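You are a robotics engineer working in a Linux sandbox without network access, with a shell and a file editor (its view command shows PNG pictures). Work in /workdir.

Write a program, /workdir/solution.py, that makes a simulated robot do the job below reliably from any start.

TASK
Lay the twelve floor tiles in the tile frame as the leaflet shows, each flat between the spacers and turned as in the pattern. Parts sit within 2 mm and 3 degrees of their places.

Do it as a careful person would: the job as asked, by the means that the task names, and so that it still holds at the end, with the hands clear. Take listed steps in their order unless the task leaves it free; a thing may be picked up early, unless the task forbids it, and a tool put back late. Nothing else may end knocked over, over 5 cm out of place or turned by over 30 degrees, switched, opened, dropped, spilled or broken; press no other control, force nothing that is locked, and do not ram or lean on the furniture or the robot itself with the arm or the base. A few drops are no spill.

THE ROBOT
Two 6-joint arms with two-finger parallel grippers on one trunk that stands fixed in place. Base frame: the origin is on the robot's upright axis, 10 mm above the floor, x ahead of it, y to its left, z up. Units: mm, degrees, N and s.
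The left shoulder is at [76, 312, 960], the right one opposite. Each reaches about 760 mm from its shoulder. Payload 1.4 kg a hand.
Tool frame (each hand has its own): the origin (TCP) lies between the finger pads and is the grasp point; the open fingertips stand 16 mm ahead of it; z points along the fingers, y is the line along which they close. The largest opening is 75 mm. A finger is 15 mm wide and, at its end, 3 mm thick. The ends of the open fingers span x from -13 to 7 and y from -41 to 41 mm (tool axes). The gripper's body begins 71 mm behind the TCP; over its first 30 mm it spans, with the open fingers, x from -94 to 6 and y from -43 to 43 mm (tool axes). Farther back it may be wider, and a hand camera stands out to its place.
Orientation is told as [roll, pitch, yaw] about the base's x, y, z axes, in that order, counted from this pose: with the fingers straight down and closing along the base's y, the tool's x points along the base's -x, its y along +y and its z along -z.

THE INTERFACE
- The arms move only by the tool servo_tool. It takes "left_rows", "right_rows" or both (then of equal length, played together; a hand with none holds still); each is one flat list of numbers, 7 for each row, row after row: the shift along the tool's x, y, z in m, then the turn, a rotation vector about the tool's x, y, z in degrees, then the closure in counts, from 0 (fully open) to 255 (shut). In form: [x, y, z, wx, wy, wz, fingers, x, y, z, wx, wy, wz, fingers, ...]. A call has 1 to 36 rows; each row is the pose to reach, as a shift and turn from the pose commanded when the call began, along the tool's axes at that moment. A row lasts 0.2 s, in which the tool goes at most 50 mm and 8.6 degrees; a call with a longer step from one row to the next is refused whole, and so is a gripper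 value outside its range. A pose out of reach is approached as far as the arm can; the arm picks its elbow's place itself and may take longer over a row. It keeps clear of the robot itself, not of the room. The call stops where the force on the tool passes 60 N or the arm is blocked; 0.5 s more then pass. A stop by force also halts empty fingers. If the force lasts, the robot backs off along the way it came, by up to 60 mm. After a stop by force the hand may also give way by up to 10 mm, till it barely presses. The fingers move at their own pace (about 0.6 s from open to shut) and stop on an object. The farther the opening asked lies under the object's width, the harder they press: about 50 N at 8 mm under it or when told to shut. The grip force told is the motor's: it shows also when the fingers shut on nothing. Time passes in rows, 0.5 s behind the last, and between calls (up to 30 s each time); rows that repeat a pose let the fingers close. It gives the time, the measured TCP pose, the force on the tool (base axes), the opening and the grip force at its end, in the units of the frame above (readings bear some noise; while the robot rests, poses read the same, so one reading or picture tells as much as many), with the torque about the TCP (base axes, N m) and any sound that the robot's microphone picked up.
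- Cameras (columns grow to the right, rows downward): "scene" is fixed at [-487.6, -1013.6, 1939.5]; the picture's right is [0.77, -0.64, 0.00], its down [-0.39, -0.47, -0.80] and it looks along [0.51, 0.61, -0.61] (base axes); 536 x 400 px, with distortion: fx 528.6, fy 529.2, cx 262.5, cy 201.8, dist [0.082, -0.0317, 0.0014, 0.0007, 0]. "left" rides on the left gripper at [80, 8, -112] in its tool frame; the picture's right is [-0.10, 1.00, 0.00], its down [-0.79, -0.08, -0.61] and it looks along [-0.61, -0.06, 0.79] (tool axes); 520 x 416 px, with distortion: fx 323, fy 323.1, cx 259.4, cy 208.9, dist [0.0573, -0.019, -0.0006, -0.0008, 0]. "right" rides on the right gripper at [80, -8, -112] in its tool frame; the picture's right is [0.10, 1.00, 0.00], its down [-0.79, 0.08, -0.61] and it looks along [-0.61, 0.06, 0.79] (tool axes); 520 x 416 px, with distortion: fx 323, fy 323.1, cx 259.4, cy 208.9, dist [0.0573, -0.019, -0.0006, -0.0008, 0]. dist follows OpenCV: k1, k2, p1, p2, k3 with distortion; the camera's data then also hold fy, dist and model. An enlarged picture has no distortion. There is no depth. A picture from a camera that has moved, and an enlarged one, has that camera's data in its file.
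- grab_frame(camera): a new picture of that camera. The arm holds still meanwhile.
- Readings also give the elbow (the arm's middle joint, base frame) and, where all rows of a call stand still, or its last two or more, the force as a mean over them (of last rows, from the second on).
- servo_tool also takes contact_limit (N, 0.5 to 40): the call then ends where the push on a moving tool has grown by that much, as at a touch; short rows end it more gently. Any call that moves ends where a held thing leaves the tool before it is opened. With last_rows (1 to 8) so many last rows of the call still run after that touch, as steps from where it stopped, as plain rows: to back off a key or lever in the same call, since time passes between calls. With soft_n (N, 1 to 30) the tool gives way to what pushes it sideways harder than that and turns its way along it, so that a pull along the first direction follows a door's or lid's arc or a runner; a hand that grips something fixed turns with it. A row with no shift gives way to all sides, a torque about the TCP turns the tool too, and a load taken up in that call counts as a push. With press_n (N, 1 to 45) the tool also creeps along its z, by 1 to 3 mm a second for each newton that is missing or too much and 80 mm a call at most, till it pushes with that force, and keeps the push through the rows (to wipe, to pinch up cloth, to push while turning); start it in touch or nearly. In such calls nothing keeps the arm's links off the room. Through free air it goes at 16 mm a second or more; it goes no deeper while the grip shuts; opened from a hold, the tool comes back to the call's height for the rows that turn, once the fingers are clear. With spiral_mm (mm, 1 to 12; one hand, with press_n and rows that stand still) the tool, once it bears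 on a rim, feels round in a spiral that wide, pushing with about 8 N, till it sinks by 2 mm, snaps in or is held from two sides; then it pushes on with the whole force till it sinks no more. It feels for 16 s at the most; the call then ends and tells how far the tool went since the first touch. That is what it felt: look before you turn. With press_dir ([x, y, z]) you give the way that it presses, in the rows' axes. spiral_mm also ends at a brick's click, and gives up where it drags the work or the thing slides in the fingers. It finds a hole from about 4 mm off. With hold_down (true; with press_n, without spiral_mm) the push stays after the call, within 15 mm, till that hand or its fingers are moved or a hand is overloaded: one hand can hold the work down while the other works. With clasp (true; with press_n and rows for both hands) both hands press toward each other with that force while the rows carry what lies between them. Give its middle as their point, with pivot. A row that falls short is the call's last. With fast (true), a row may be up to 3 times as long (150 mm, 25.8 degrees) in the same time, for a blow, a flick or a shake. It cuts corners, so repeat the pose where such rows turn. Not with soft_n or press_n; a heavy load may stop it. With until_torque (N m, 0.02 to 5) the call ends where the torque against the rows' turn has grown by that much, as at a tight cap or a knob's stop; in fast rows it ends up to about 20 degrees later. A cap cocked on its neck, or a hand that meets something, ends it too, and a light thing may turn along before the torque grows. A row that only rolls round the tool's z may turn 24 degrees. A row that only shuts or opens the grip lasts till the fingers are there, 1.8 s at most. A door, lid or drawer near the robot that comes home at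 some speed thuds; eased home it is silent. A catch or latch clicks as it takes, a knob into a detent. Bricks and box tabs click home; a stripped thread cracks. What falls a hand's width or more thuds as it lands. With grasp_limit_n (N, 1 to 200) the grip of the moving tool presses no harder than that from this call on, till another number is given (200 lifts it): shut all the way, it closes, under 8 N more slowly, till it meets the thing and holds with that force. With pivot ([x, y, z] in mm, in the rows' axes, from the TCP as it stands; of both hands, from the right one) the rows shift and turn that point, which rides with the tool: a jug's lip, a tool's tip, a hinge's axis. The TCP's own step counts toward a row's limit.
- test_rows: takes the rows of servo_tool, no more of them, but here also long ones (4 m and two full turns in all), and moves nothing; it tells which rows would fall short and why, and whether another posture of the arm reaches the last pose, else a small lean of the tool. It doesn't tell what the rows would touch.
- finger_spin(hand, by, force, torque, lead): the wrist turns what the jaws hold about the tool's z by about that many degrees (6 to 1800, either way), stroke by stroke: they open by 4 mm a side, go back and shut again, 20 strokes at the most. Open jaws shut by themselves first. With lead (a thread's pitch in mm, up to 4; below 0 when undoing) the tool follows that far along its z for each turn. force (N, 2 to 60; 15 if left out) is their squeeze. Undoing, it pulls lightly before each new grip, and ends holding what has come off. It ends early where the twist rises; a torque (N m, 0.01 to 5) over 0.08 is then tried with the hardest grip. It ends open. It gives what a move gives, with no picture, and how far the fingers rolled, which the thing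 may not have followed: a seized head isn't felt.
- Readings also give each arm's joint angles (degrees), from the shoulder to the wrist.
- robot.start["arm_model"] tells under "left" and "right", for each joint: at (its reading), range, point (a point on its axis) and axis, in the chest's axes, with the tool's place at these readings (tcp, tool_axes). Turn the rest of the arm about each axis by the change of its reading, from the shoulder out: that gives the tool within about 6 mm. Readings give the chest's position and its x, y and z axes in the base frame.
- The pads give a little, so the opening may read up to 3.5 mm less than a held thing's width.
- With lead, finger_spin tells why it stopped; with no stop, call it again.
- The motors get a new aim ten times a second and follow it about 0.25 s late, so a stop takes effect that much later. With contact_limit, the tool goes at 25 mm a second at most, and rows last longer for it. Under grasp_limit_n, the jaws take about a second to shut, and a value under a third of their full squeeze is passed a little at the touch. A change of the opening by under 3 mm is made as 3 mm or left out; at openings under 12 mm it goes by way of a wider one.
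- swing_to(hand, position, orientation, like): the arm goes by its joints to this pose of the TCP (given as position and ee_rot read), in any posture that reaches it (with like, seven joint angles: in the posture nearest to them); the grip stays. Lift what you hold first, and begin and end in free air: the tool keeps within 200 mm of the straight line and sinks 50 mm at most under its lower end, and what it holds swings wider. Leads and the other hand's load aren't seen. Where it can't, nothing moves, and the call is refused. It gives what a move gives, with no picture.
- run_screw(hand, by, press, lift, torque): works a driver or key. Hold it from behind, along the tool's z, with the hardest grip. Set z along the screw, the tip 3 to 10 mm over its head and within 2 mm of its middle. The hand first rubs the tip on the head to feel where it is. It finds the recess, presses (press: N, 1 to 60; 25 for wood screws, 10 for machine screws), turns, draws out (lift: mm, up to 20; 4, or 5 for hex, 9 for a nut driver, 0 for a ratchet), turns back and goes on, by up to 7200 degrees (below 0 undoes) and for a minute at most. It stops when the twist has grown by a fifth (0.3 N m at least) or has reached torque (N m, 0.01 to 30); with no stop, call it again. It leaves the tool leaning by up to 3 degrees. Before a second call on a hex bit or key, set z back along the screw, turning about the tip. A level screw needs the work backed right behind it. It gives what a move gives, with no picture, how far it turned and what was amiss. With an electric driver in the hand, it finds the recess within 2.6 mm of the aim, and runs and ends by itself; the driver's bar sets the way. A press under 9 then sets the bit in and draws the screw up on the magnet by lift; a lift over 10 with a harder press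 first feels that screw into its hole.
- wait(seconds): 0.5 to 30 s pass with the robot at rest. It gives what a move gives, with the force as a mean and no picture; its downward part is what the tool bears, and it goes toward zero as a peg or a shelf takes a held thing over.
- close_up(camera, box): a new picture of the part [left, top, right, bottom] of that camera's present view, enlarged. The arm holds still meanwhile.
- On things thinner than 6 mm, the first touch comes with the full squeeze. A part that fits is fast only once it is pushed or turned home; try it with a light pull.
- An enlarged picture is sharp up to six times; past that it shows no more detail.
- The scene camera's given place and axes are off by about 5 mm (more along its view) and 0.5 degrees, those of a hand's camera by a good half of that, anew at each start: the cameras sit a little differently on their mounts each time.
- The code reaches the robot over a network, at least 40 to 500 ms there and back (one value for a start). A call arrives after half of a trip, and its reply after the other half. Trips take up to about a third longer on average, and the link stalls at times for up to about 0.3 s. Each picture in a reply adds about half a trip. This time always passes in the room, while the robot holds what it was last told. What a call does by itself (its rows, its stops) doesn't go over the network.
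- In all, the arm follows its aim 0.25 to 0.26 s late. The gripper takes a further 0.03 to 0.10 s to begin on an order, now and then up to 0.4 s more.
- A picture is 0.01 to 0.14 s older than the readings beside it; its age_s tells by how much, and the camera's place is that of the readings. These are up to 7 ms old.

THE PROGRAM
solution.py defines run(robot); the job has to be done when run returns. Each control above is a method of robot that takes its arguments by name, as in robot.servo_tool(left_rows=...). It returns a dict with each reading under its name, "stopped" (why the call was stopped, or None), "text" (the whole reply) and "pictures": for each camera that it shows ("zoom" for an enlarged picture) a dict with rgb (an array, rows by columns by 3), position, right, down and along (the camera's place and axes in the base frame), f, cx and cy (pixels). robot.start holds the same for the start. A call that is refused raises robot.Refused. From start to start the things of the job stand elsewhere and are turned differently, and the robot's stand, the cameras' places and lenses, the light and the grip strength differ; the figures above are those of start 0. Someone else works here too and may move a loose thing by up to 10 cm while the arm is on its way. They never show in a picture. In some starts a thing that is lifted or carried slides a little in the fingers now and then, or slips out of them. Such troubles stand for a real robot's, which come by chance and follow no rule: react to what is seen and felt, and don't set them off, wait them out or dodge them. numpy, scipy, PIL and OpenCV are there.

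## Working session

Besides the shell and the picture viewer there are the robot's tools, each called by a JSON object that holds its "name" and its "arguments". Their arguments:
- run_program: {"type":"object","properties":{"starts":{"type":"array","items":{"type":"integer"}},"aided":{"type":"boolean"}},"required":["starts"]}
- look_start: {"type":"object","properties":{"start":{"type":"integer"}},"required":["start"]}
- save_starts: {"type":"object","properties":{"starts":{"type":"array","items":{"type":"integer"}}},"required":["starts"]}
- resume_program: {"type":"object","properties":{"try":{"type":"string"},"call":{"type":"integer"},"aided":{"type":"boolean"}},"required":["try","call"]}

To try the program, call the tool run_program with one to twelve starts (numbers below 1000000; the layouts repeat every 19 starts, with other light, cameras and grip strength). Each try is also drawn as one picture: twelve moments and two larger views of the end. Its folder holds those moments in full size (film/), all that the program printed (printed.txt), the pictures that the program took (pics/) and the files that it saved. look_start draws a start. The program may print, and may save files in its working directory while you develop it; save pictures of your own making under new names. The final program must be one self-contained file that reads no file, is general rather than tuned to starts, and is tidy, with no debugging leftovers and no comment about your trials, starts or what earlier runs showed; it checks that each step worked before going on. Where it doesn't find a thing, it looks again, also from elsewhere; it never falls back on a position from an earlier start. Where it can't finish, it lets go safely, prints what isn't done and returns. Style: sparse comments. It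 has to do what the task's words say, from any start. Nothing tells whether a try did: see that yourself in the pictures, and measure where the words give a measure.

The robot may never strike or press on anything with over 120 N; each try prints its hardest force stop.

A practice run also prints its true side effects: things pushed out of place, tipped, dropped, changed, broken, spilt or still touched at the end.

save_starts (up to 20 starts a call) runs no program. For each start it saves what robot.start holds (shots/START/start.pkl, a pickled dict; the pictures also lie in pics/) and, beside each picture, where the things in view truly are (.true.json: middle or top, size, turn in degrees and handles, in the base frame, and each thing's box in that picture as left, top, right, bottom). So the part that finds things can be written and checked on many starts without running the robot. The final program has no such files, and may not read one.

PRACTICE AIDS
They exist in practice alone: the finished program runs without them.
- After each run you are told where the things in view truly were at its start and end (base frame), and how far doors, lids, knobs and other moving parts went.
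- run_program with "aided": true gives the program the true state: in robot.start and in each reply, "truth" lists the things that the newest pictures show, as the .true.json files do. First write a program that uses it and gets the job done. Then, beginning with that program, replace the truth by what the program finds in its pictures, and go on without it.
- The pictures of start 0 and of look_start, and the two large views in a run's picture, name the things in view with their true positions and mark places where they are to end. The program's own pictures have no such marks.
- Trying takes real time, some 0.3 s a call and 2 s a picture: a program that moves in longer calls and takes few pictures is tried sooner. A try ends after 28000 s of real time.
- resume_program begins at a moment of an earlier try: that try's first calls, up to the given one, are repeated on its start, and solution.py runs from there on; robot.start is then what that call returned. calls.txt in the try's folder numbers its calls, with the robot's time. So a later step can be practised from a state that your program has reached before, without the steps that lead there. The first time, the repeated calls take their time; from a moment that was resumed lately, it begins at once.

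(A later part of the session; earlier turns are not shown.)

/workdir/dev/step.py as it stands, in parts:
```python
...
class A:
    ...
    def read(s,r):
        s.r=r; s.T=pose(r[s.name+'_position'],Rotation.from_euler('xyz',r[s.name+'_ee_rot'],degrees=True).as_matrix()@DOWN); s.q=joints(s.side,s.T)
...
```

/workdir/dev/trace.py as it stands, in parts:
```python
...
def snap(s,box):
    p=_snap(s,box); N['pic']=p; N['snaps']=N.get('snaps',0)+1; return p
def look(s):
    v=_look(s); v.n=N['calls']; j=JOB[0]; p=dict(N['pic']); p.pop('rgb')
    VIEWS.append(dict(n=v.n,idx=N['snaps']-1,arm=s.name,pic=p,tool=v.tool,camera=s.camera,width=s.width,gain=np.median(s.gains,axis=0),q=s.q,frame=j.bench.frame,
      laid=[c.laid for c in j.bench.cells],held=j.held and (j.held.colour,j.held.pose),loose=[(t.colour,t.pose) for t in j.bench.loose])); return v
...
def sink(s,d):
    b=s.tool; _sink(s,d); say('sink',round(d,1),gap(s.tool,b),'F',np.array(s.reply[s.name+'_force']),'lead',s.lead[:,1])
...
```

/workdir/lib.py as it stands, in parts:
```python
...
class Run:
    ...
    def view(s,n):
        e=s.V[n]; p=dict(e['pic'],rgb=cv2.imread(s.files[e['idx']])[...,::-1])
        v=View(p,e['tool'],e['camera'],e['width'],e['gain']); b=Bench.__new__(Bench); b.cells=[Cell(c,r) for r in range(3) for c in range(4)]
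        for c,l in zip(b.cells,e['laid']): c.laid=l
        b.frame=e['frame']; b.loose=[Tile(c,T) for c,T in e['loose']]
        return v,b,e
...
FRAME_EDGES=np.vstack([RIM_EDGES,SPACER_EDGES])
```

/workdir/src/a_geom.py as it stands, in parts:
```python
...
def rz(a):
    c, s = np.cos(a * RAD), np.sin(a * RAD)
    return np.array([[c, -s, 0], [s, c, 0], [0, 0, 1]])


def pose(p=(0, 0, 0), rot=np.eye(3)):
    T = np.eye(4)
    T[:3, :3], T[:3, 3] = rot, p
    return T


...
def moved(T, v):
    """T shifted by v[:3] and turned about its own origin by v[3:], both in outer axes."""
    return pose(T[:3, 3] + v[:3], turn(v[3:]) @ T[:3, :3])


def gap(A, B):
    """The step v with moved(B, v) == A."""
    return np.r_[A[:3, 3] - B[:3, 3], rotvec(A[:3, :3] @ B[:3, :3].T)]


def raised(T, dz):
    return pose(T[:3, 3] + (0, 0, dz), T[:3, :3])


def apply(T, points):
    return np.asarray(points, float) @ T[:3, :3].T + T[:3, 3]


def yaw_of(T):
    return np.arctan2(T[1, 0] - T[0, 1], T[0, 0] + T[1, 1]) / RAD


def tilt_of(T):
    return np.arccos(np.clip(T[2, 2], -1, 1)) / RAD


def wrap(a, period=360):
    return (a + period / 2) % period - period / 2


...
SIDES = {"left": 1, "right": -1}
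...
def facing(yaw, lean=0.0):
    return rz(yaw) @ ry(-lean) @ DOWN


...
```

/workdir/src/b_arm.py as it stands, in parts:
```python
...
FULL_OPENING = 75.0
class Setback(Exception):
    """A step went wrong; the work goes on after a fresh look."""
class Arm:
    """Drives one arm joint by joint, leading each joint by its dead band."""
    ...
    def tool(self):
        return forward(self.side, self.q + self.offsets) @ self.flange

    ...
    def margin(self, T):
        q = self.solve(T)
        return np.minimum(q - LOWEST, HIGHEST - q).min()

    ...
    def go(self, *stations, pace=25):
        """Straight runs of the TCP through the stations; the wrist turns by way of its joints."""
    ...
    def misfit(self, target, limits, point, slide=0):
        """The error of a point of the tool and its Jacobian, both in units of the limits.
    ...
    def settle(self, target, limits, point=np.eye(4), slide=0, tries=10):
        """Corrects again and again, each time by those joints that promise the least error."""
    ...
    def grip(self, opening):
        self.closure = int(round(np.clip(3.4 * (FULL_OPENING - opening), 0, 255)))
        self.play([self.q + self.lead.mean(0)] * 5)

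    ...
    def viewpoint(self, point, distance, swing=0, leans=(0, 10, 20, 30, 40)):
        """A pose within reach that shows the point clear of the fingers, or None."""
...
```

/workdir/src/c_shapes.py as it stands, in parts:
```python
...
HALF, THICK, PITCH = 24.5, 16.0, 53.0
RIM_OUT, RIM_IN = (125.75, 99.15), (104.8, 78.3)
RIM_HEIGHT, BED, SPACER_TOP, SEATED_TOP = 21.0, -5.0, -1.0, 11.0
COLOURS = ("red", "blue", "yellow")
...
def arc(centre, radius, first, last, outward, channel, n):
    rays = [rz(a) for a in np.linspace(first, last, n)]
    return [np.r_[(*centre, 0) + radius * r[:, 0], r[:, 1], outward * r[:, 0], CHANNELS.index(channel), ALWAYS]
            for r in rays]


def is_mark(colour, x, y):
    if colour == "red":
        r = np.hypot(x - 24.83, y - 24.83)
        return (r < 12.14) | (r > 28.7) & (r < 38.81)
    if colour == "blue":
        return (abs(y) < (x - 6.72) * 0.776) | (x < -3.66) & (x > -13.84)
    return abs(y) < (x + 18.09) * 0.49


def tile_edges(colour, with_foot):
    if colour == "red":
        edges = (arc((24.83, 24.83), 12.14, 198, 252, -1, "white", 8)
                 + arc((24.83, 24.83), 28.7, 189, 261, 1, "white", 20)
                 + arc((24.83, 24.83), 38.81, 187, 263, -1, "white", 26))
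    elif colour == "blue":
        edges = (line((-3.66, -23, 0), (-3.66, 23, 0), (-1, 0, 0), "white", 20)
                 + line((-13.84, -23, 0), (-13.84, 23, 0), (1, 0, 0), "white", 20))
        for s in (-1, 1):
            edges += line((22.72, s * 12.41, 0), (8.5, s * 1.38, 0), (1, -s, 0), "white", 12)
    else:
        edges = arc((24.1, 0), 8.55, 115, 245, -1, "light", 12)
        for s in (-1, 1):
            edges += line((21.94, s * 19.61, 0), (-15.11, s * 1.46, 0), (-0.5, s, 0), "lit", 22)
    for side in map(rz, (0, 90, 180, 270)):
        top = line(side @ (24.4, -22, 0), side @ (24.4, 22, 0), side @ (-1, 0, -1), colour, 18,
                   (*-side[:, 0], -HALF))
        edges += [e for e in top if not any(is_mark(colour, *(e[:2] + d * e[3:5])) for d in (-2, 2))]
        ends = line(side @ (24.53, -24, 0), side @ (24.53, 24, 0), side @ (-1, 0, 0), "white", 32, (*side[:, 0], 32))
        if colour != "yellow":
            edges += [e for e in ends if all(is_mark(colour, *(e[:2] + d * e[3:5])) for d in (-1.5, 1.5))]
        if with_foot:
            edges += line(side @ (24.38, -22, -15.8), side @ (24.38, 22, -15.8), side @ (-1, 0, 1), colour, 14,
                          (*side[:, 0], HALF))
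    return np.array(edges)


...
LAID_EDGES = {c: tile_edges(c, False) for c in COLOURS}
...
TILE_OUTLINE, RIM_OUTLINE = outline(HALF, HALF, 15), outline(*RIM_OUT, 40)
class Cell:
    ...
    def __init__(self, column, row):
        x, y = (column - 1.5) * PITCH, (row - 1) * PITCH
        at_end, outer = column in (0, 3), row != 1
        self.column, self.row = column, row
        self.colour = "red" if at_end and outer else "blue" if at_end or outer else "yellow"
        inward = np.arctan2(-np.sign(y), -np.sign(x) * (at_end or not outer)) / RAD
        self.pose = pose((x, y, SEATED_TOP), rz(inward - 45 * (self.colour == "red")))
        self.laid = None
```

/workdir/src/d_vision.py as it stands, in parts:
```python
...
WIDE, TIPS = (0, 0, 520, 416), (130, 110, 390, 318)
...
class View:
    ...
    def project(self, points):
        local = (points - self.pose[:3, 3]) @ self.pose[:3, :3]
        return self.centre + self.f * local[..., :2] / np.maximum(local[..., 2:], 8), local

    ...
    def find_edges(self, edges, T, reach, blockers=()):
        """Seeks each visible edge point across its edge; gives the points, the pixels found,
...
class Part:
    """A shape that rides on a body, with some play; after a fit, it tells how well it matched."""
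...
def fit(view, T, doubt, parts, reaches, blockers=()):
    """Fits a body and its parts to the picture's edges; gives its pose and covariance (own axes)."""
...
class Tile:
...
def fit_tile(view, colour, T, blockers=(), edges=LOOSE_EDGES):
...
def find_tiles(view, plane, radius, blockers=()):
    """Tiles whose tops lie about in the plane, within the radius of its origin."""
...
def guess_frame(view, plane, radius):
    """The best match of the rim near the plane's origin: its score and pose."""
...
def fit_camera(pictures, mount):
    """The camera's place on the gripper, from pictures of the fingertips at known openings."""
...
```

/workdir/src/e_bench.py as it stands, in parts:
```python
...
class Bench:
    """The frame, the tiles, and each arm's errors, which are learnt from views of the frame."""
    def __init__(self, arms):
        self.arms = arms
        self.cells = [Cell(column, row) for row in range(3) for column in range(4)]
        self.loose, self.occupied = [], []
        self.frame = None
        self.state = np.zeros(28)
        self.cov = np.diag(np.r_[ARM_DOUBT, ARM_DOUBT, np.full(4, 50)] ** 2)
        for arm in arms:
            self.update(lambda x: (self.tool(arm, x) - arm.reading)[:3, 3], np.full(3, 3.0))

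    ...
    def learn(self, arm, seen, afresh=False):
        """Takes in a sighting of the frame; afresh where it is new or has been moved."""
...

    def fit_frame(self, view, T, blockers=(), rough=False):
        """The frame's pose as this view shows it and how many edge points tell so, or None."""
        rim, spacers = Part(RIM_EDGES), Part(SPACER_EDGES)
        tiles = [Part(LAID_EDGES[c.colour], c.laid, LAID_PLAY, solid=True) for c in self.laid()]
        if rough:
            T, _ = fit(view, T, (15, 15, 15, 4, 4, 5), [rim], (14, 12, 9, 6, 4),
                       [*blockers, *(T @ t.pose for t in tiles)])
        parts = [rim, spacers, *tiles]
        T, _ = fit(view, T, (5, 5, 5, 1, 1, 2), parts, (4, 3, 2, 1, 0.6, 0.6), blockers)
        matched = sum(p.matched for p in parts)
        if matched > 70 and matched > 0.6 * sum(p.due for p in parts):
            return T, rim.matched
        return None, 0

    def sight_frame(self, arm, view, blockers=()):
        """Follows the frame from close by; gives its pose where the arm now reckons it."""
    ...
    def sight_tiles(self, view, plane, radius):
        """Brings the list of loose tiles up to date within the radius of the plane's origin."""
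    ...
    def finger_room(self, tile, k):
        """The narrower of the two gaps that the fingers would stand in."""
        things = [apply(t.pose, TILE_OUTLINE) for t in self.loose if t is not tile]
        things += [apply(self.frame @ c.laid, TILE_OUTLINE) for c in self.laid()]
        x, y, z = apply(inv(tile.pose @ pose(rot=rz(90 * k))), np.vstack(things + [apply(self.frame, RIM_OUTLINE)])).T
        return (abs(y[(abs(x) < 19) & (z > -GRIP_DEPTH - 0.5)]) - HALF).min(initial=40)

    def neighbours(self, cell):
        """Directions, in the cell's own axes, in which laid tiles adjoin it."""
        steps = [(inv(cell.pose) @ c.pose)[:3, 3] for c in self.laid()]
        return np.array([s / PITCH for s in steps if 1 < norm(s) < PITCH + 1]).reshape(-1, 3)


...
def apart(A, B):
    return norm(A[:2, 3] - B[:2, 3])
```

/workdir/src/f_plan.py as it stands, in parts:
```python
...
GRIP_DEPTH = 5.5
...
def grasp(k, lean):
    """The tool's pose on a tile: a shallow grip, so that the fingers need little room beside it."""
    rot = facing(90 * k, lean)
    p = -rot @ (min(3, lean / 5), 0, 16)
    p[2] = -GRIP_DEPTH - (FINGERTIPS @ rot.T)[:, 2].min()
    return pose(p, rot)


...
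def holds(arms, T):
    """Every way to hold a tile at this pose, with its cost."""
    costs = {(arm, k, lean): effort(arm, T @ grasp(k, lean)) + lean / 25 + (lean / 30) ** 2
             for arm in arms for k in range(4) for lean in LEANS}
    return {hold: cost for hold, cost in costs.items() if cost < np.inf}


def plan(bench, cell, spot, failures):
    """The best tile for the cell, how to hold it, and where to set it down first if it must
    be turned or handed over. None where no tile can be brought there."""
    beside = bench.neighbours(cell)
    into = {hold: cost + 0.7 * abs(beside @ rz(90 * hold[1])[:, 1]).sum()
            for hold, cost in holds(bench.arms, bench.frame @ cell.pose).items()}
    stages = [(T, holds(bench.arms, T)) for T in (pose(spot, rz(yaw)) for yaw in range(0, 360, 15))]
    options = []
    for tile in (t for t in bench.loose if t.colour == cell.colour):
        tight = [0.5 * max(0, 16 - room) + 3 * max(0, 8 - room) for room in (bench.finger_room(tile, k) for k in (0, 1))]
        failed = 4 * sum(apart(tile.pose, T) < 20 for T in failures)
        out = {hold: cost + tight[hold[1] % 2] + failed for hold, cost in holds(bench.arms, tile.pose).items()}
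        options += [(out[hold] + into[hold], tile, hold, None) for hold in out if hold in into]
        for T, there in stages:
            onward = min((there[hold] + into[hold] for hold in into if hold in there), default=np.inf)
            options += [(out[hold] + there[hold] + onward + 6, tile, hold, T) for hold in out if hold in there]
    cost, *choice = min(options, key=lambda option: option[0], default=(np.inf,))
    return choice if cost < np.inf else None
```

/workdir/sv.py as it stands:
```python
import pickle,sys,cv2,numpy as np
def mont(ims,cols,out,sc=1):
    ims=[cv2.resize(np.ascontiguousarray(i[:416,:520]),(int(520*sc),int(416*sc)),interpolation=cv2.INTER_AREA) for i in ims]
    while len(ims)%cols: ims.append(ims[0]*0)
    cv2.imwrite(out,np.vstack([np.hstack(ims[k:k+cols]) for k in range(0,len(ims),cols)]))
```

View /workdir/runs/012_start9/film.png

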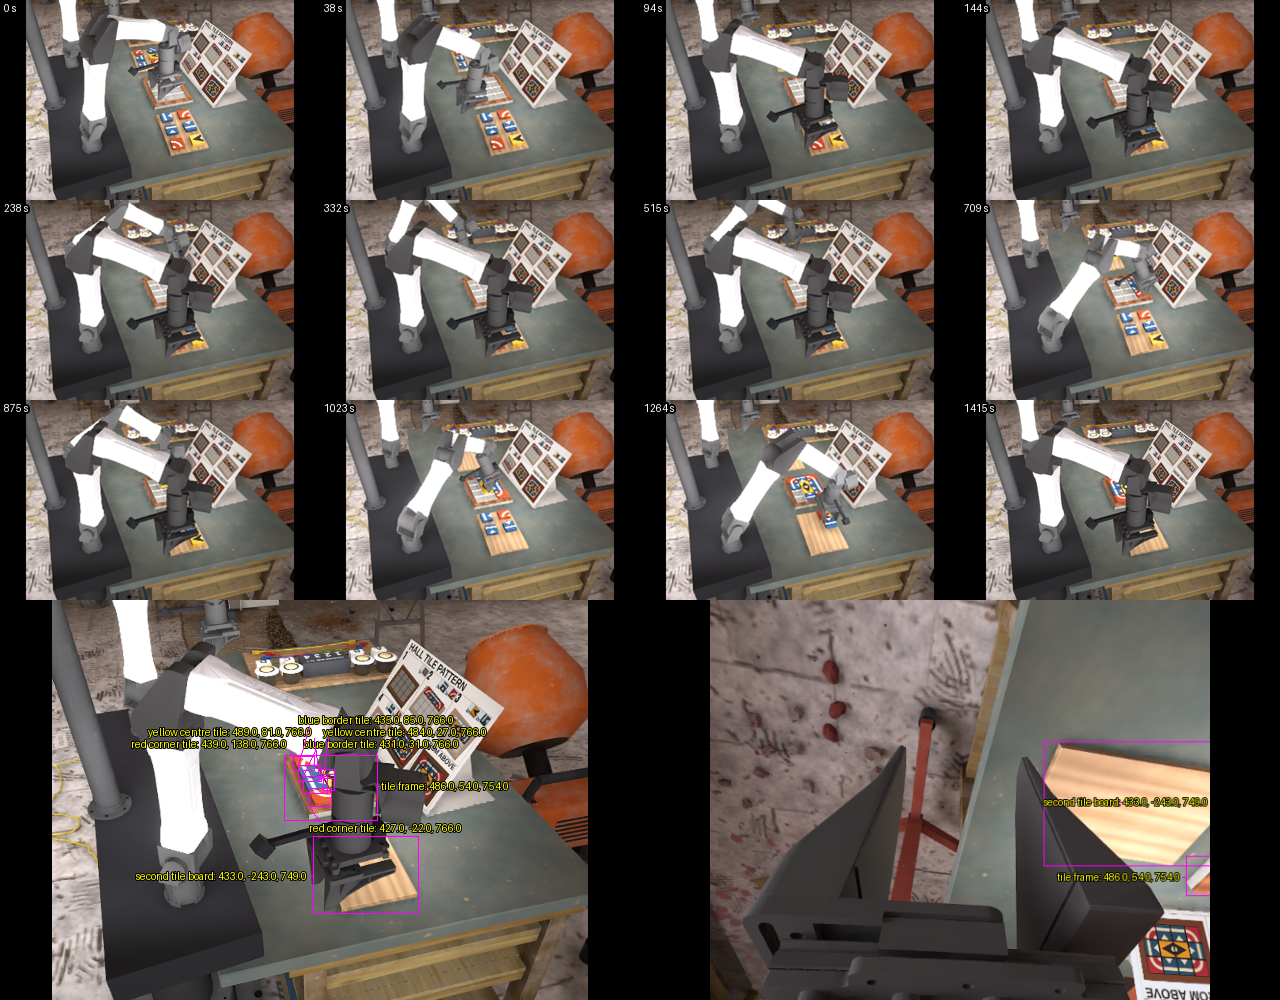

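```bash
cd /workdir && cut -c1-170 runs/012_start9/trace.txt | sed -n '130,$p' | grep -v "settle\|sight_tiles\|^.......... *pick \|sink -8\|let_go\| lay \|fill "; ls shots/9/pics; python3 -c "
import json
d=json.load(open('shots/9/pics/000_scene.true.json'))
print({k:(v if k!='things' else None) for k,v in d.items()})
for t in d['things'][:3]+d['things'][-2:]: print(t)"
```

```text
[ 298]    -> insert True calls=15
[ 302]   -> inspect [-1.05  1.44 -1.89  0.22  0.07 -0.12]
[ 302]   -> plan (red<[ 386.51 -322.59  765.03] y171.3 t6.6> 0.92/63, (R, 3, 22), None)
[ 302]  pick  red<[ 386.51 -322.59  765.03] y171.3 t6.6> 0.92/63 (R, 3, 22)
[ 313]   -> pick True w=48.1 f=50.0 calls=11
[ 316]    -> sight_cell off [-2.86  2.82 31.91 -0.04  1.30 -1.20] tips -5.3
[ 321]     -> sight_cell off [-4.01  2.27  6.99  0.41  0.20  0.45] tips -5.5
[ 332]     -> sight_cell off [-1.24 -0.34  7.40 -0.16 -0.67 -0.06] tips -5.4
[ 337]     -> sight_cell off [-0.44 -1.37  6.58 -0.55 -0.88 -0.28] tips -5.4
[ 340]     -> sight_cell off [-0.13 -1.15  6.48 -0.45 -0.94 -0.12] tips -5.4
[ 348]     -> sight_cell off [ 1.26 -0.66  7.83 -0.27 -1.37  0.04] tips -5.4
[ 352]     -> sight_cell off [ 0.48 -1.48  7.93 -0.53 -1.17  0.31] tips -5.3
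[ 353]    sink 8.4 [-1.47 -1.29 -6.14 -0.34  0.52  0.06] F [-0.20 -0.40 -1.80] lead [-2.21  1.10]
[ 354]    sink 2.3 [ 0.20 -0.20 -0.00  0.00  0.00 -0.10] F [-2.80 -1.40 -1.50] lead [-2.21  1.10]
[ 355]    sink 2.3 [ 0.00 -0.20  0.40 -0.00 -0.00  0.00] F [ 0.90  1.70 -0.20] lead [-2.21  1.10]
[ 356]     -> sight_cell off [-0.43  0.09  2.22 -0.29 -1.06  0.83] tips -5.3
[ 356]    -> insert True calls=36
[ 360]   -> inspect [-1.06 -2.66 -4.01 -1.12 -0.55 -0.00]
[ 360]   -> plan (blue<[452.49 406.15 771.17] y174.9 t0.4> 0.94/136, (L, 1, 0), None)
[ 360]  pick  blue<[452.49 406.15 771.17] y174.9 t0.4> 0.94/136 (L, 1, 0)
[ 373]   -> pick True w=48.3 f=50.0 calls=13
[ 376]    -> sight_cell off [ 0.48 -1.93 34.04  1.00 -0.97  0.50] tips -5.7
[ 379]     -> sight_cell off [-1.10 -1.78 10.00  0.20  0.05 -0.11] tips -5.7
[ 387]     -> sight_cell off [ 0.95  0.99  7.53  0.85 -0.52 -0.04] tips -5.7
[ 393]     -> sight_cell off [ 0.91  2.14  9.19  1.16 -0.51 -0.10] tips -5.7
[ 394]    sink 9.7 [-2.24  0.86 -9.93  0.36  0.88  0.01] F [ 1.60 -1.10 -1.80] lead [-2.14  1.38]
[ 395]     -> sight_cell off [ 0.20 -0.13 -0.88 -0.11  0.02 -0.16] tips -5.7
[ 395]    -> insert True calls=17
[ 399]   -> inspect [ 0.05 -0.37 -0.94  0.10 -0.54 -0.13]
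[ 399]   -> plan (yellow<[532.01 398.57 768.42] y-4.9 t2.2> 0.93/95, (L, 0, 8), None)
[ 399]  pick  yellow<[532.01 398.57 768.42] y-4.9 t2.2> 0.93/95 (L, 0, 8)
[ 412]   -> pick True w=48.5 f=50.3 calls=13
[ 415]    -> sight_cell off [-0.09 -4.78 30.33 -1.23  1.14  0.17] tips -6.1
[ 421]     -> sight_cell off [ 1.36 -2.51  8.70  0.52  0.13 -0.05] tips -6.0
[ 432]     -> sight_cell off [-1.07  1.11  8.84  2.48 -0.47  0.45] tips -6.5
[ 437]     -> sight_cell off [ 0.72  0.89  7.33  1.06  0.31 -0.14] tips -6.7
[ 438]    sink 7.8 [-1.45  1.27 -5.32  0.25  0.57  0.00] F [-3.70  1.60 -1.00] lead [-2.53  1.50]
[ 439]    sink 2.5 [ 0.29  0.30 -0.10 -0.10  0.01  0.00] F [-2.70  1.30  0.10] lead [-2.53  1.50]
[ 440]    sink 2.4 [-0.08 -0.69 -0.10  0.00  0.00 -0.00] F [-0.10 -0.90 -0.10] lead [-2.53  1.50]
[ 441]     -> sight_cell off [ 0.37 -0.58  1.67  0.25  0.38 -0.19] tips -6.4
[ 441]    -> insert True calls=21
[ 445]   -> inspect [-0.47 -0.34  0.34  0.65  1.02 -0.17]
[ 445]   -> plan (yellow<[ 468.62 -323.88  769.38] y-7.2 t1.0> 0.99/98, (R, 3, 22), None)
[ 445]  pick  yellow<[ 468.62 -323.88  769.38] y-7.2 t1.0> 0.99/98 (R, 3, 22)
[ 469]   -> pick True w=48.1 f=50.3 calls=24
[ 472]    -> sight_cell off [-3.61  5.64 27.77  0.36  0.15  0.31] tips -4.6
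[ 475]     -> sight_cell off [-1.99  3.05 11.54 -0.03  0.01 -0.17] tips -4.6
[ 481]     -> sight_cell off [ 1.09 -0.26  7.37 -0.64 -0.73  0.14] tips -4.7
[ 490]     -> sight_cell off [ 0.38 -0.89  7.61 -1.00 -0.95 -0.15] tips -4.8
[ 491]    sink 8.1 [-1.58 -0.99 -4.44 -0.42  0.45  0.01] F [-4.20 -3.00 -0.70] lead [-1.85  1.20]
[ 492]    sink 3.6 [-0.10 -0.01  0.01  0.09 -0.01  0.04] F [ 0.00  0.70 -0.90] lead [-1.85  1.20]
[ 493]    sink 3.7 [ 0.39  0.30 -0.59  0.08 -0.11 -0.06] F [ 0.40 -0.20 -1.10] lead [-1.85  1.20]
[ 494]     -> sight_cell off [-0.46  0.23  2.57 -0.63 -0.50 -0.42] tips -4.8
[ 494]    -> insert True calls=20
[ 498]   -> inspect [-0.02  0.26 -0.23  0.30  0.29 -0.14]
[ 498]   -> plan (blue<[ 401.44 -156.17  767.05] y-3.5 t1.1> 0.99/115, (R, 0, 16), None)
[ 498]  pick  blue<[ 401.44 -156.17  767.05] y-3.5 t1.1> 0.99/115 (R, 0, 16)
[ 508]   -> pick True w=48.1 f=50.3 calls=10
[ 511]    -> sight_cell off [-3.22  2.89 33.76  0.49  0.39  0.50] tips -5.4
[ 514]     -> sight_cell off [-2.62  2.87  7.53  0.16 -0.03 -0.26] tips -5.2
[ 516]     -> sight_cell off [ 0.06 -1.33  8.01 -0.82 -0.62 -0.08] tips -5.5
[ 519]     -> sight_cell off [ 0.50 -1.56  8.05 -0.87 -0.71  0.06] tips -5.4
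[ 520]    sink 8.6 [-1.97  0.01 -9.37 -0.22  0.80  0.10] F [-1.50 -0.30 -1.80] lead [-1.67  1.35]
[ 521]     -> sight_cell off [ 0.54  0.56 -1.42 -0.14 -0.34  0.07] tips -5.2
[ 521]    -> insert True calls=8
[ 525]   -> inspect [ 0.22  0.57 -1.59  0.07  0.04  0.02]
[ 525]   -> plan (red<[463.18 491.82 769.98] y-96.2 t1.7> 0.99/63, (L, 1, 0), None)
[ 525]  pick  red<[463.18 491.82 769.98] y-96.2 t1.7> 0.99/63 (L, 1, 0)
[ 537]   -> pick True w=48.3 f=49.6 calls=12
[ 540]    -> sight_cell off [ 1.10 -1.11 34.46  0.35 -0.07  0.15] tips -5.6
[ 544]     -> sight_cell off [-1.24 -2.06  9.57  0.02  0.63  0.21] tips -5.8
[ 547]     -> sight_cell off [ 0.40  2.08  8.95  0.91 -0.12 -0.16] tips -5.8
[ 548]    sink 9.4 [-2.34  1.53 -7.91  0.37  0.98  0.01] F [-2.80  0.60 -1.60] lead [-2.24  0.99]
[ 549]     -> sight_cell off [-0.35 -0.18  1.59  0.83  0.62  0.08] tips -6.1
[ 549]    -> insert True calls=6
[ 553]   -> inspect [-0.64  0.22 -1.91  0.16  0.10 -0.27]
[ 553]   -> plan (blue<[ 396.89 -235.58  769.46] y-97.2 t0.8> 0.96/112, (R, 1, 22), None)
[ 553]  pick  blue<[ 396.89 -235.58  769.46] y-97.2 t0.8> 0.96/112 (R, 1, 22)
[ 564]   -> pick True w=48.3 f=50.3 calls=11
[ 567]    -> sight_cell off [-5.64 -6.15 32.14 -1.02  0.07 -0.46] tips -7.4
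[ 570]     -> sight_cell off [-6.69 -4.05  5.71 -0.77  0.54  0.53] tips -7.4
[ 581]     -> sight_cell off [ 2.85  2.93  9.69  0.89 -1.81 -0.35] tips -7.5
[ 591]     -> sight_cell off [ 0.49  0.50  7.42  0.44 -1.42  0.09] tips -7.6
[ 592]    sink 7.9 [-1.07 -1.28 -5.76 -0.47  0.33  0.00] F [ 1.80  0.90 -1.40] lead [-2.60  0.89]
[ 593]    sink 2.1 [ 0.39  0.60  0.32  0.09 -0.10  0.07] F [-1.20 -1.70 -2.40] lead [-2.60  0.89]
[ 594]    sink 2.5 [ 0.00 -0.10 -0.00 -0.00 -0.00 -0.00] F [ 3.20  2.10 -0.80] lead [-2.60  0.89]
[ 595]     -> sight_cell off [-0.07 -0.88  2.30  0.07 -1.27  0.19] tips -7.6
[ 595]    -> insert True calls=26
[ 599]   -> inspect [-0.86  0.47 -1.37  0.07 -0.63 -0.06]
[ 599]   -> plan (blue<[ 478.65 -242.06  767.46] y86.9 t1.0> 0.97/116, (R, 0, 16), None)
[ 599]  pick  blue<[ 478.65 -242.06  767.46] y86.9 t1.0> 0.97/116 (R, 0, 16)
[ 612]   -> pick True w=48.1 f=49.7 calls=13
[ 615]    -> sight_cell off [-3.38 -3.84 26.79  0.20  0.93  0.48] tips -5.5
[ 619]     -> sight_cell off [-3.16 -3.59  8.48 -0.16  0.20 -0.21] tips -5.8
[ 625]     -> sight_cell off [ 0.92  1.67  8.56  0.96 -0.79  0.06] tips -5.4
[ 628]     -> sight_cell off [ 1.08  1.28  8.57  1.04 -0.84  0.09] tips -5.5
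[ 629]    sink 9.1 [-1.58 -0.70 -4.44 -0.34  0.44 -0.01] F [ 2.30  1.30 -1.40] lead [-2.25  1.08]
[ 630]    sink 4.6 [ 0.10  0.00 -0.20 -0.00 -0.00  0.00] F [-0.40 -0.20 -1.40] lead [-2.25  1.08]
[ 631]    sink 4.4 [-0.10  0.10  0.00 -0.00 -0.00  0.10] F [-1.10 -0.40  0.00] lead [-2.25  1.08]
[ 632]     -> sight_cell off [-0.21  0.04  4.57  0.52 -0.22 -0.01] tips -5.8
[ 632]    -> insert False calls=14
[ 635]    -> sight_cell off [-3.41 -3.42 21.08 -0.04 -0.18 -0.12] tips -5.6
[ 638]     -> sight_cell off [-4.58 -3.15  7.16 -0.53  0.73 -0.13] tips -5.7
[ 642]     -> sight_cell off [ 0.04  2.34  8.28  1.00 -0.45  0.32] tips -5.7
[ 645]     -> sight_cell off [ 1.50  0.98  8.12  0.62 -0.95  0.12] tips -5.6
[ 646]    sink 8.6 [-1.68 -0.69 -4.65 -0.44  0.45  0.05] F [-0.20  0.80 -0.50] lead [-2.14  1.18]
[ 647]    sink 4.0 [ 0.21 -0.59 -2.61 -0.19  0.02  0.04] F [ 1.00  1.40 -1.10] lead [-2.14  1.18]
[ 648]     -> sight_cell off [ 0.31 -1.17  0.74  0.06 -0.56  0.14] tips -5.9
[ 648]    -> insert True calls=11
[ 652]   -> inspect [-0.39 -1.11 -0.97 -0.01  0.37  0.12]
[ 652]   -> plan (red<[ 485.13 -158.76  769.46] y-97.0 t0.5> 0.93/114, (R, 1, 0), None)
[ 652]  pick  red<[ 485.13 -158.76  769.46] y-97.0 t0.5> 0.93/114 (R, 1, 0)
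[ 665]   -> pick True w=48.5 f=49.4 calls=13
[ 668]    -> sight_cell off [-1.75 -1.14 30.90 -0.23  0.10  0.28] tips -6.7
[ 671]     -> sight_cell off [-2.15 -1.44  8.70  0.20  0.42  0.26] tips -6.5
[ 676]     -> sight_cell off [ 1.57 -0.05  6.90  0.37 -0.12  0.23] tips -6.9
[ 678]     -> sight_cell off [ 0.80  1.59  8.00  0.88 -0.16  0.12] tips -6.7
[ 682]     -> sight_cell off [ 1.62  0.88  8.28  0.72 -0.17  0.37] tips -6.9
[ 683]    sink 8.8 [-2.19 -1.21 -7.90 -0.54  0.65 -0.02] F [-2.30 -1.50 -1.10] lead [-1.99  1.44]
[ 684]     -> sight_cell off [-0.21 -0.43  0.43  0.11  0.44  0.30] tips -6.5
[ 684]    -> insert True calls=14
[ 688]   -> inspect [-0.68 -0.62 -1.08 -0.34  0.50  0.07]
[ 690] state [  1.50   0.26   0.12   1.17  -0.93   1.15  -1.26   0.22  -2.85  -0.21   0.34  -0.00   0.39  -0.26   0.72  -1.99   1.45   2.61  -1.39   0.38  -3.27  -0.02   
000_left.json
000_left.png
000_left.true.json
000_right.json
000_right.png
000_right.true.json
000_scene.json
000_scene.png
000_scene.true.json
{'time_s': 0.0, 'things': None}
{'name': 'tile frame', 'centre': [486.0, 54.0, 754.0], 'size': [252.0, 199.0, 21.0], 'yaw': -94.0, 'tilt': 0, 'foot_top_z': [743.0, 764.0], 'box': [232, 152, 334, 220]}
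{'name': 'red corner tile', 'centre': [483.0, -166.0, 763.0], 'size': [49.0, 49.0, 16.0], 'yaw': -8.0, 'tilt': 0, 'foot_top_z': [755.0, 771.0], 'box': [302, 219, 329, 240]}
{'name': 'blue border tile', 'centre': [458.0, 402.0, 763.0], 'size': [49.0, 49.0, 16.0], 'yaw': -96.0, 'tilt': 0, 'foot_top_z': [755.0, 771.0], 'box': [220, 110, 238, 124]}
{'name': 'second tile board', 'centre': [433.0, -243.0, 749.0], 'size': [240.0, 160.0, 12.0], 'yaw': -96.0, 'tilt': 0, 'foot_top_z': [743.0, 755.0], 'box': [260, 219, 366, 313]}
{'name': 'first tile board', 'centre': [498.0, 398.0, 749.0], 'size': [240.0, 160.0, 12.0], 'yaw': -96.0, 'tilt': 0, 'foot_top_z': [743.0, 755.0], 'box': [210, 99, 265, 144]}
```

```bash
cd /workdir && tail -1 runs/012_start9/trace.txt | tail -c 60; python3 - <<'E'
s=open('src/c_shapes.py').read()
s=s.replace("21.0, -5.0, -1.0, 11.0","21.0, -5.1, -1.0, 10.0")
open('src/c_shapes.py','w').write(s)
E
cat > cc.py <<'E'
# bundle calibration of the tile edge model on laid tiles: per-group offsets along 'toward'
from lib import *
import collections
def groups(colour):
    E=LAID_EDGES[colour]; g=np.zeros(len(E),int); names=[]
    if colour=='red': parts=[('r12',8),('r28',20),('r38',26)]
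    elif colour=='blue': parts=[('b3',20),('b13',20),('btri',24)]
    else: parts=[('ydot',12),('ytri',44)]
    k=0
    for n,c in parts: g[k:k+c]=len(names); names.append(n); k+=c
    g[k:]=np.where(E[k:,9]==0,len(names),len(names)+1); names+=[colour[0]+'end',colour[0]+'top']
    return g,names
NAMES=[]; GR={}
for c in COLOURS:
    g,n=groups(c); GR[c]=g+len(NAMES); NAMES+=n
NAMES+=['ztop','zmark']
def collect(d,far=230):
    R=Run(d); obs=[]; last=None
    for n,e in R.V.items():
        if e['frame'] is None or apart(e['tool'],e['frame'])>far or all(l is None for l in e['laid']): continue
        if last is not None and norm(gap(last,e['tool']))<15: continue
        last=e['tool']; v,b,e=R.view(n); bl=[v.tool@e['held'][1]] if e['held'] else []
        for c in b.laid(): c.laid=pose((*np.clip(c.laid[:2,3],c.pose[:2,3]-1,c.pose[:2,3]+1),SEATED_TOP),c.pose[:3,:3])
        T,m=b.fit_frame(v,b.frame,bl)
        if T is None or m<40: continue
        laid=[T@c.laid for c in b.laid()]
        P,px,nn,_=v.find_edges(FRAME_EDGES,T,2.5,bl+laid); items=[(None,P,px,nn,None)]
        for c in b.laid():
            o=[T@k.laid for k in b.laid() if k is not c]; p=Part(LAID_EDGES[c.colour])
            F,_=fit(v,T@c.laid,(1,1,.3,.1,.1,1),[p],(3,2,1,.7),bl+o)
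            if p.matched<25 or p.matched<.7*p.due: continue
            P,px,nn,_=v.find_edges(p.edges,F,2,bl+o)
            idx=np.array([np.flatnonzero((p.edges[:,:3]==q).all(1))[0] for q in P])
            items.append((c,P,px,nn,idx))
        v.rgb=v.channels=v.free=None
        obs.append((v,T,items))
    return obs
def solve(obs):
    from scipy.sparse import lil_matrix
    K=len(NAMES); x=np.zeros(K+36+6*len(obs))
    def res(o,g,tl,xv):
        v,T,items=o; F=T@moved(np.eye(4),xv); out=[]
        for c,P,px,nn,idx in items:
            if c is None: W=apply(F,P)
            else:
                E=LAID_EDGES[c.colour][idx]; d=E[:,6:9]*(1,1,0); d=d-(d*E[:,3:6]).sum(1,keepdims=True)*E[:,3:6]; d/=norm(d,axis=1,keepdims=True); gi=GR[c.colour][idx]
                Q=P+d*g[gi][:,None]; Q[:,2]+=g[-2]+g[-1]*np.array([not NAMES[i].endswith('top') for i in gi]); t=tl[c.row*4+c.column]
                W=apply(F@c.pose@pose((t[0],t[1],0),rz(t[2])),Q)
            out.append(((v.project(W)[0]-px)*nn).sum(1))
        return np.concatenate(out)
    for it in range(7):
        H=np.eye(len(x))*.05; b=-.05*x; allr=[]
        for k,o in enumerate(obs):
            cols=np.r_[0:K,[K+3*(c.row*4+c.column)+i for c,*_ in o[2][1:] for i in range(3)],K+36+6*k:K+36+6*k+6].astype(int)
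            f=lambda x:res(o,x[:K],x[K:K+36].reshape(12,3),x[K+36+6*k:K+42+6*k]); r=f(x); J=[]
            for c in cols: y=x.copy(); y[c]+=.01; J.append((f(y)-r)*100)
            J=np.array(J).T; w=1/(1+(r/(2 if it<2 else .4))**2); H[np.ix_(cols,cols)]+=J.T*w@J; b[cols]-=J.T*w@r; allr.append(r)
        x+=np.linalg.solve(H,b)
    return x[:K],x[K:K+36].reshape(12,3),np.median(abs(np.concatenate(allr)))
if __name__=='__main__':
    print('        ',*[f'{n:>5}' for n in NAMES])
    for d in sys.argv[1:]:
        obs=collect(d); g,tl,m=solve(obs); print(f'{d[4:]:>8}',*[f'{a:5.2f}' for a in g],len(obs),round(m,2),'max',abs(tl).max(0))
E
time python3 cc.py 012_start9
```

```text
766.03  87.18] spot [310.00   0.00 760.18] real 1397 cpu 26
           r12   r28   r38  rend  rtop    b3   b13  btri  bend  btop  ydot  ytri  yend  ytop  ztop zmark
  start9 -0.45  0.13 -0.14 -0.12  0.09  0.09 -0.09 -0.15 -0.14  0.04  0.23 -0.32  0.00 -0.12  0.16  0.25 33 0.13 max [0.68 0.94 0.21]
real	0m9.138s
user	0m10.857s
sys	0m0.213s
```

```bash
cd /workdir && python3 - <<'E'
s=open('src/c_shapes.py').read()
s=s.replace('arc((24.83, 24.83), 12.14, 198','arc((24.83, 24.83), 12.5, 198').replace("(r < 12.14)","(r < 12.5)")
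s=s.replace("        self.laid = None\n","        self.laid, self.checked = None, False\n")
open('src/c_shapes.py','w').write(s)

s=open('src/e_bench.py').read()
s=s.replace("self.loose, self.occupied = [], []","self.loose = []")
s=s.replace('''    def fit_frame(self, view''','''    def missing(self):
        """How many tiles are neither laid nor known to lie about."""
        open_cells = [c.colour for c in self.cells if c.laid is None]
        return sum(max(0, open_cells.count(c) - sum(t.colour == c for t in self.loose)) for c in COLOURS)

    def on_frame(self, tile):
        return (abs(apply(inv(self.frame) @ tile.pose, TILE_OUTLINE)[:, :2]) < RIM_OUT).all(1).any()

    def covered(self, tile):
        return any(apart(t.pose, tile.pose) < 2 * HALF and t.pose[2, 3] > tile.pose[2, 3] + 4 for t in self.loose)

    def fit_frame(self, view''')
open('src/e_bench.py','w').write(s)

s=open('src/f_plan.py').read()
a=s.index('def plan(')
s=s[:a]+'''def plan(bench, cell, spot, failures):
    """The best tile to take next, how to hold it, and where to set it down if it must be turned,
    handed over or cleared off the frame. None where no tile can be brought to the cell."""
    beside = bench.neighbours(cell)
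    into = {hold: cost + 0.7 * abs(beside @ rz(90 * hold[1])[:, 1]).sum()
            for hold, cost in holds(bench.arms, bench.frame @ cell.pose).items()}
    yaws = [] if spot is None else range(0, 360, 15)
    stages = [(T, holds(bench.arms, T)) for T in (pose(spot, rz(yaw)) for yaw in yaws)]
    options = []
    for tile in bench.loose:
        fitting = tile.colour == cell.colour
        in_the_way = bench.on_frame(tile) or any(
            bench.covered(t) and apart(t.pose, tile.pose) < 2 * HALF for t in bench.loose)
        if bench.covered(tile) or not (fitting or in_the_way):
            continue
        rooms = [bench.finger_room(tile, k) for k in (0, 1)]
        out = {hold: cost + 0.5 * max(0, 16 - rooms[hold[1] % 2]) + 3 * max(0, 8 - rooms[hold[1] % 2]) - 100 * in_the_way
               + sum(apart(tile.pose, T) < 20 and (4 + 8 * (k == hold[1])) for T, k in failures)
               for hold, cost in holds(bench.arms, tile.pose).items()}
        options += [(out[hold] + into[hold], tile, hold, None) for hold in out if fitting and hold in into]
        for T, there in stages:
            onward = min((there[hold] + into[hold] for hold in into if hold in there), default=np.inf)
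            onward = min(onward, 30) if in_the_way else onward
            options += [(out[hold] + there[hold] + onward + 6, tile, hold, T) for hold in out if hold in there]
    cost, *choice = min(options, key=lambda option: option[0], default=(np.inf,))
    return choice if cost < np.inf else None
'''
open('src/f_plan.py','w').write(s)
E
cat > src/g_job.py <<'E'
# ---------------------------------------------------------------- the job

BENCH_GUESS = 760
FRAME_SEARCH = [(500, 100), (480, 240), (520, -40), (400, 100), (600, 100), (480, 380), (480, -180)]
TILE_SEARCH = [(440, 330), (440, 520), (570, 520), (570, 330), (440, -180), (440, -380), (570, -380), (570, -180),
               (440, 80), (590, 80), (310, 80), (320, 400), (320, -250), (480, 680), (480, -540)]
PICK_LIMITS = np.array([1.2, 1.2, 0.7, 1.2, 1.2, 1.2])
HOVER_LIMITS = np.array([1.5, 1.5, 3, 1.5, 1.5, 1.5])
CELL_LIMITS = np.array([0.4, 0.4, 1.8, 1.2, 1.2, 0.5])
SPACER_HEIGHT = THICK - SEATED_TOP + SPACER_TOP
UNDERSIDE = pose((0, 0, -THICK))
MOST_STEPS, MOST_SETBACKS = 120, 30


class Job:
    def __init__(self, robot):
        self.arms = [Arm(robot, name) for name in SIDES]
        self.bench = Bench(self.arms)
        self.spot, self.held, self.frame_found = None, None, False
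        self.failures, self.trail, self.given_up = [], [], 0

    # ---- getting about

    def rim_level(self):
        return BENCH_GUESS if self.bench.frame is None else self.bench.frame[2, 3]

    def lifted(self, T):
        return raised(T, max(0, self.rim_level() + 66 - T[2, 3]))

    def travel(self, arm, T):
        stations = [self.lifted(arm.tool), self.lifted(T), T]
        arm.go(*[B for A, B in zip([arm.tool] + stations, stations) if B is T or norm(gap(A, B)) > 2])

    def park(self, arm):
        if not arm.parked:
            self.travel(arm, pose((260, 470 * arm.side, 970), facing(0)))
            arm.parked = True

    def visit(self, arm, T):
        for other in self.arms:
            if other is not arm:
                self.park(other)
        self.travel(arm, T)

    def look_at(self, point, distance=380, swing=0, arms=None):
        """Looks at a point with the first arm that can; gives the arm and the view, or Nones."""
        for arm in arms or sorted(self.arms, key=lambda a: (not a.holding, -a.side * (point[1] + 20))):
            T = arm.viewpoint(np.array(point, float), distance, swing)
            if T is not None:
                self.visit(arm, T)
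                return arm, arm.look()
        return None, None

    # ---- finding things

    def calibrate_camera(self, arm):
        best = 0
        for y, lean in ((200, -10), (330, -10), (120, 10)):
            self.visit(arm, pose((270, y * arm.side, 900), facing(0, lean)))
            pictures = []
            for opening in (22, 49, FULL_OPENING):
                arm.grip(opening)
                pictures.append((arm.snap(TIPS), arm.width))
            camera, share = fit_camera(pictures, arm.mount)
            if share > best:
                arm.camera, best = camera, share
            if share > 0.8:
                break

    def catch_frame(self, arm, view, near, radius):
        """Seeks the whole frame in a view; gives its pose if sure, and else a guess or None."""
        score, guess = guess_frame(view, pose(near), radius)
        if score < 0.15:
            return None, None
        if self.bench.frame is not None and abs(wrap(yaw_of(guess) - yaw_of(self.bench.frame))) > 90:
            guess = guess @ pose(rot=rz(180))
        blockers = [view.tool @ self.held.pose] if arm.holding else []
        seen, on_rim = self.bench.fit_frame(view, guess, blockers, rough=True)
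        return seen if on_rim > 220 and tilt_of(seen) < 8 else None, guess

    def find_frame(self):
        known = [] if self.bench.frame is None else [self.bench.frame[:2, 3]]
        for swing, place in itertools.product((0, 35), known + FRAME_SEARCH):
            point = (*place, self.rim_level())
            for _ in range(3):
                arm, view = self.look_at(point, swing=swing)
                seen, guess = self.catch_frame(arm, view, point, 240) if arm else (None, None)
                if seen is not None:
                    self.bench.learn(arm, seen, afresh=True)
                    self.frame_found = True
                    return
                if guess is None:
                    break
                point = guess[:3, 3]
        raise Setback("the frame is nowhere to be seen")

    def calibrate_arm(self, arm):
        for distance, swing in ((380, 0), (300, 50), (300, -50), (260, 0)):
            _, view = self.look_at(self.bench.frame[:3, 3], distance, swing, [arm])
            seen = view and self.catch_frame(arm, view, self.bench.frame[:3, 3], 48)[0]
            if seen is not None:
                self.bench.learn(arm, seen)
        arm.calibrated = True

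    def survey(self):
        """Looks for missing tiles, first where one was last handled, and from ever new sides."""
        for (distance, swing), place in itertools.product(((340, 0), (300, 40), (300, -40)), self.trail + TILE_SEARCH):
            if self.bench.missing() <= self.given_up:
                break
            point = (*place, self.rim_level() + 7)
            arm, view = self.look_at(point, distance, swing)
            if arm:
                self.bench.sight_tiles(view, pose(point), 230)
        self.given_up = self.bench.missing()

    def spot_is_free(self, place):
        taken = [apply(self.bench.frame, RIM_OUTLINE)] + [apply(t.pose, 1.6 * TILE_OUTLINE) for t in self.bench.loose]
        return norm(np.vstack(taken)[:, :2] - place[:2], axis=1).min() > 60

    def find_spot(self):
        """A bare patch of bench between the arms, for turning tiles and handing them over."""
        level, self.spot = self.rim_level() - RIM_HEIGHT, None
        for swing, centre in itertools.product((0, 30), ((310, 0), (310, -90), (310, 90), (420, -100))):
            arm, view = self.look_at((*centre, level), 330, swing)
            if not arm:
                continue
            rgb, valid = view.plan(pose((*centre, level)), 80, 2)
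            image = np.log(cv2.medianBlur(np.clip(rgb, 1, 255).astype(np.uint8), 9) + 10.0)
            busy = (np.hypot(*np.gradient(image, axis=(0, 1))).max(2) > 0.035) | ~valid
            room = 2 * cv2.distanceTransform(np.pad(~busy, 1).astype(np.uint8), cv2.DIST_L2, 5)[1:-1, 1:-1]
            places = centre + 2 * (np.argwhere(room[::3, ::3] > 55) * 3 - 80)
            for place in sorted(places, key=lambda p: norm(p - (310, 0))):
                if place[0] >= 250 and self.spot_is_free(place):
                    self.spot = np.array([*place, level + THICK])
                    return

    def sight_held(self, arm, view):
        """Measures how the tile sits between the fingers."""
        expected = view.tool @ self.held.pose
        tile = fit_tile(view, self.held.colour, expected, edges=LAID_EDGES)
        if not tile.sure:
            tile = next((t for t in find_tiles(view, expected, 24) if t.colour == self.held.colour), tile)
        if not (tile.sure and arm.holding):
            raise Setback("the tile is not seen in the fingers")
        self.held.pose = inv(view.tool) @ tile.pose
        return tile.pose

    def sight_cell(self, arm, cell):
        view = arm.look()
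        tile = self.sight_held(arm, view)
        return self.bench.sight_frame(arm, view, [tile]) @ cell.pose

    # ---- handling a tile

    def pick(self, tile, hold):
        """Takes the tile up; False where it turns out to lie otherwise than planned."""
        arm, k, lean = hold
        self.trail = [tile.pose[:2, 3]]
        self.visit(arm, raised(tile.pose @ grasp(k, lean), 38))
        found = self.bench.sight_tiles(arm.look(), pose(tile.pose[:3, 3]), 150)
        same = [t for t in found if t.colour == tile.colour and apart(t.pose, tile.pose) < 25
                and abs(wrap(yaw_of(t.pose) - yaw_of(tile.pose))) < 10]
        if tile in self.bench.loose:
            self.bench.loose.remove(tile)
        if not same or self.bench.covered(same[0]):
            return False
        tile = same[0]
        self.failures.append((tile.pose, k))
        self.reach_round(arm, tile, grasp(k, lean), self.bench.finger_room(tile, k))
        self.held = Tile(tile.colour, inv(arm.tool) @ tile.pose)
        self.bench.loose.remove(tile)
        arm.grip(0)
        if not arm.holding:
            raise Setback("the fingers shut on something else")
        arm.go(raised(arm.tool, 20), pace=6)
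        self.failures.pop()
        return True

    def reach_round(self, arm, tile, hand, room):
        """Brings the open fingers down on either side of the tile."""
        spare = np.clip((room - 3) / 2, 0.8, 8)
        narrow = np.array([1, 1, 1, 1, 1, 1]) * min(1, spare / 3)
        arm.grip(2 * (HALF + spare))
        above = tile.pose @ pose((0, 0, GRIP_DEPTH + 7)) @ hand
        arm.go(above, pace=10)
        arm.settle(above, HOVER_LIMITS * narrow)
        arm.go(tile.pose @ hand, pace=4)
        for _ in range(4):
            arm.settle(tile.pose @ hand, PICK_LIMITS)
            seen = fit_tile(arm.look(), tile.colour, tile.pose, [t.pose for t in self.bench.loose if t is not tile])
            if not seen.sure:
                raise Setback("the tile is not between the fingers")
            tile.pose = seen.pose
            if arm.misfit(tile.pose @ hand, PICK_LIMITS, np.eye(4))[0] < 1.5:
                return
        raise Setback("the fingers do not get round the tile")

    def let_go(self, arm, opening):
        arm.grip(opening)
        self.held = None
        arm.sink(-8)
        arm.go(raised(arm.tool, 30), pace=10)
        arm.grip(FULL_OPENING)

    def set_down(self, arm, T):
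        """Lowers the tile till the bench bears it."""
        self.visit(arm, raised(T, 25) @ inv(self.held.pose))
        with contextlib.suppress(Setback):
            self.sight_held(arm, arm.look())
        target = T @ inv(self.held.pose)
        arm.go(raised(target, 8), pace=8)
        arm.settle(raised(target, 8), 2 * HOVER_LIMITS)
        for depth in (8, 14, 20):
            arm.go(raised(target, -depth), pace=3)
            if arm.tool[2, 3] > target[2, 3] - depth + 4:
                break
        self.bench.loose.append(Tile(self.held.colour, arm.tool @ self.held.pose))
        self.let_go(arm, 2 * HALF + 10)

    def lay(self, arm, cell):
        away = -2 * self.bench.neighbours(cell).sum(0)
        self.visit(arm, self.bench.frame @ cell.pose @ pose(away + (0, 0, 34)) @ inv(self.held.pose))
        for attempt in range(5):
            seat = self.sight_cell(arm, cell)
            above, beside = (seat @ pose(away + (0, 0, height)) @ inv(self.held.pose) for height in (24, 11))
            if arm.margin(seat @ inv(self.held.pose)) < 0:
                raise Setback("the cell is out of reach with this hold")
            arm.go(above, pace=8)
            arm.settle(above, HOVER_LIMITS)
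            arm.go(beside, pace=4)
            if self.insert(arm, cell, (0, 0, 0.5, -0.5, 0.8)[attempt]):
                self.bench.loose.append(Tile(cell.colour, self.bench.frame @ cell.pose))
                self.let_go(arm, 2 * HALF + 3)
                return
            arm.sink(-8)
            arm.go(above, pace=6)
        raise Setback("the tile does not go into its cell")

    def insert(self, arm, cell, outward):
        """Centres the tile just over the spacers and sinks it; True if it is then between them."""
        for attempt in range(6):
            seat = self.sight_cell(arm, cell)
            target = pose(rz(arm.q[0])[:, 0] * outward) @ seat @ pose((0, 0, SPACER_HEIGHT + 4.5 - THICK))
            point = self.held.pose @ UNDERSIDE
            if arm.misfit(target, CELL_LIMITS, point, 5.2)[0] < 1.3 + 0.1 * attempt:
                break
            arm.settle(target, CELL_LIMITS, point, 5.2)
        else:
            return False
        for _ in range(3):
            height = (inv(seat) @ arm.tool @ self.held.pose)[2, 3]
            if height < 2:
                break
            arm.sink(height)
        seat = self.sight_cell(arm, cell)
        return apply(inv(seat) @ arm.tool @ self.held.pose, TILE_OUTLINE)[:, 2].max() < SPACER_HEIGHT - 0.3

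    def inspect(self, cell, tile):
        """Looks closely at a tile that lies about in its cell, and counts it as laid if it is seated."""
        ways = holds(self.arms, self.bench.frame @ cell.pose)
        poses = [(hold[0], raised(self.bench.frame @ cell.pose @ grasp(*hold[1:]), 38)) for hold in ways]
        for arm, T in sorted(poses, key=lambda p: norm(gap(p[1], p[0].tool)))[:8:3]:
            if norm(gap(T, arm.tool)) > 20:
                self.visit(arm, T)
            view = arm.look()
            frame = inv(self.bench.sight_frame(arm, view, [tile.pose]) @ inv(arm.tool) if False else np.eye(4))
        return False
E
echo
```

```text
(no output)
```

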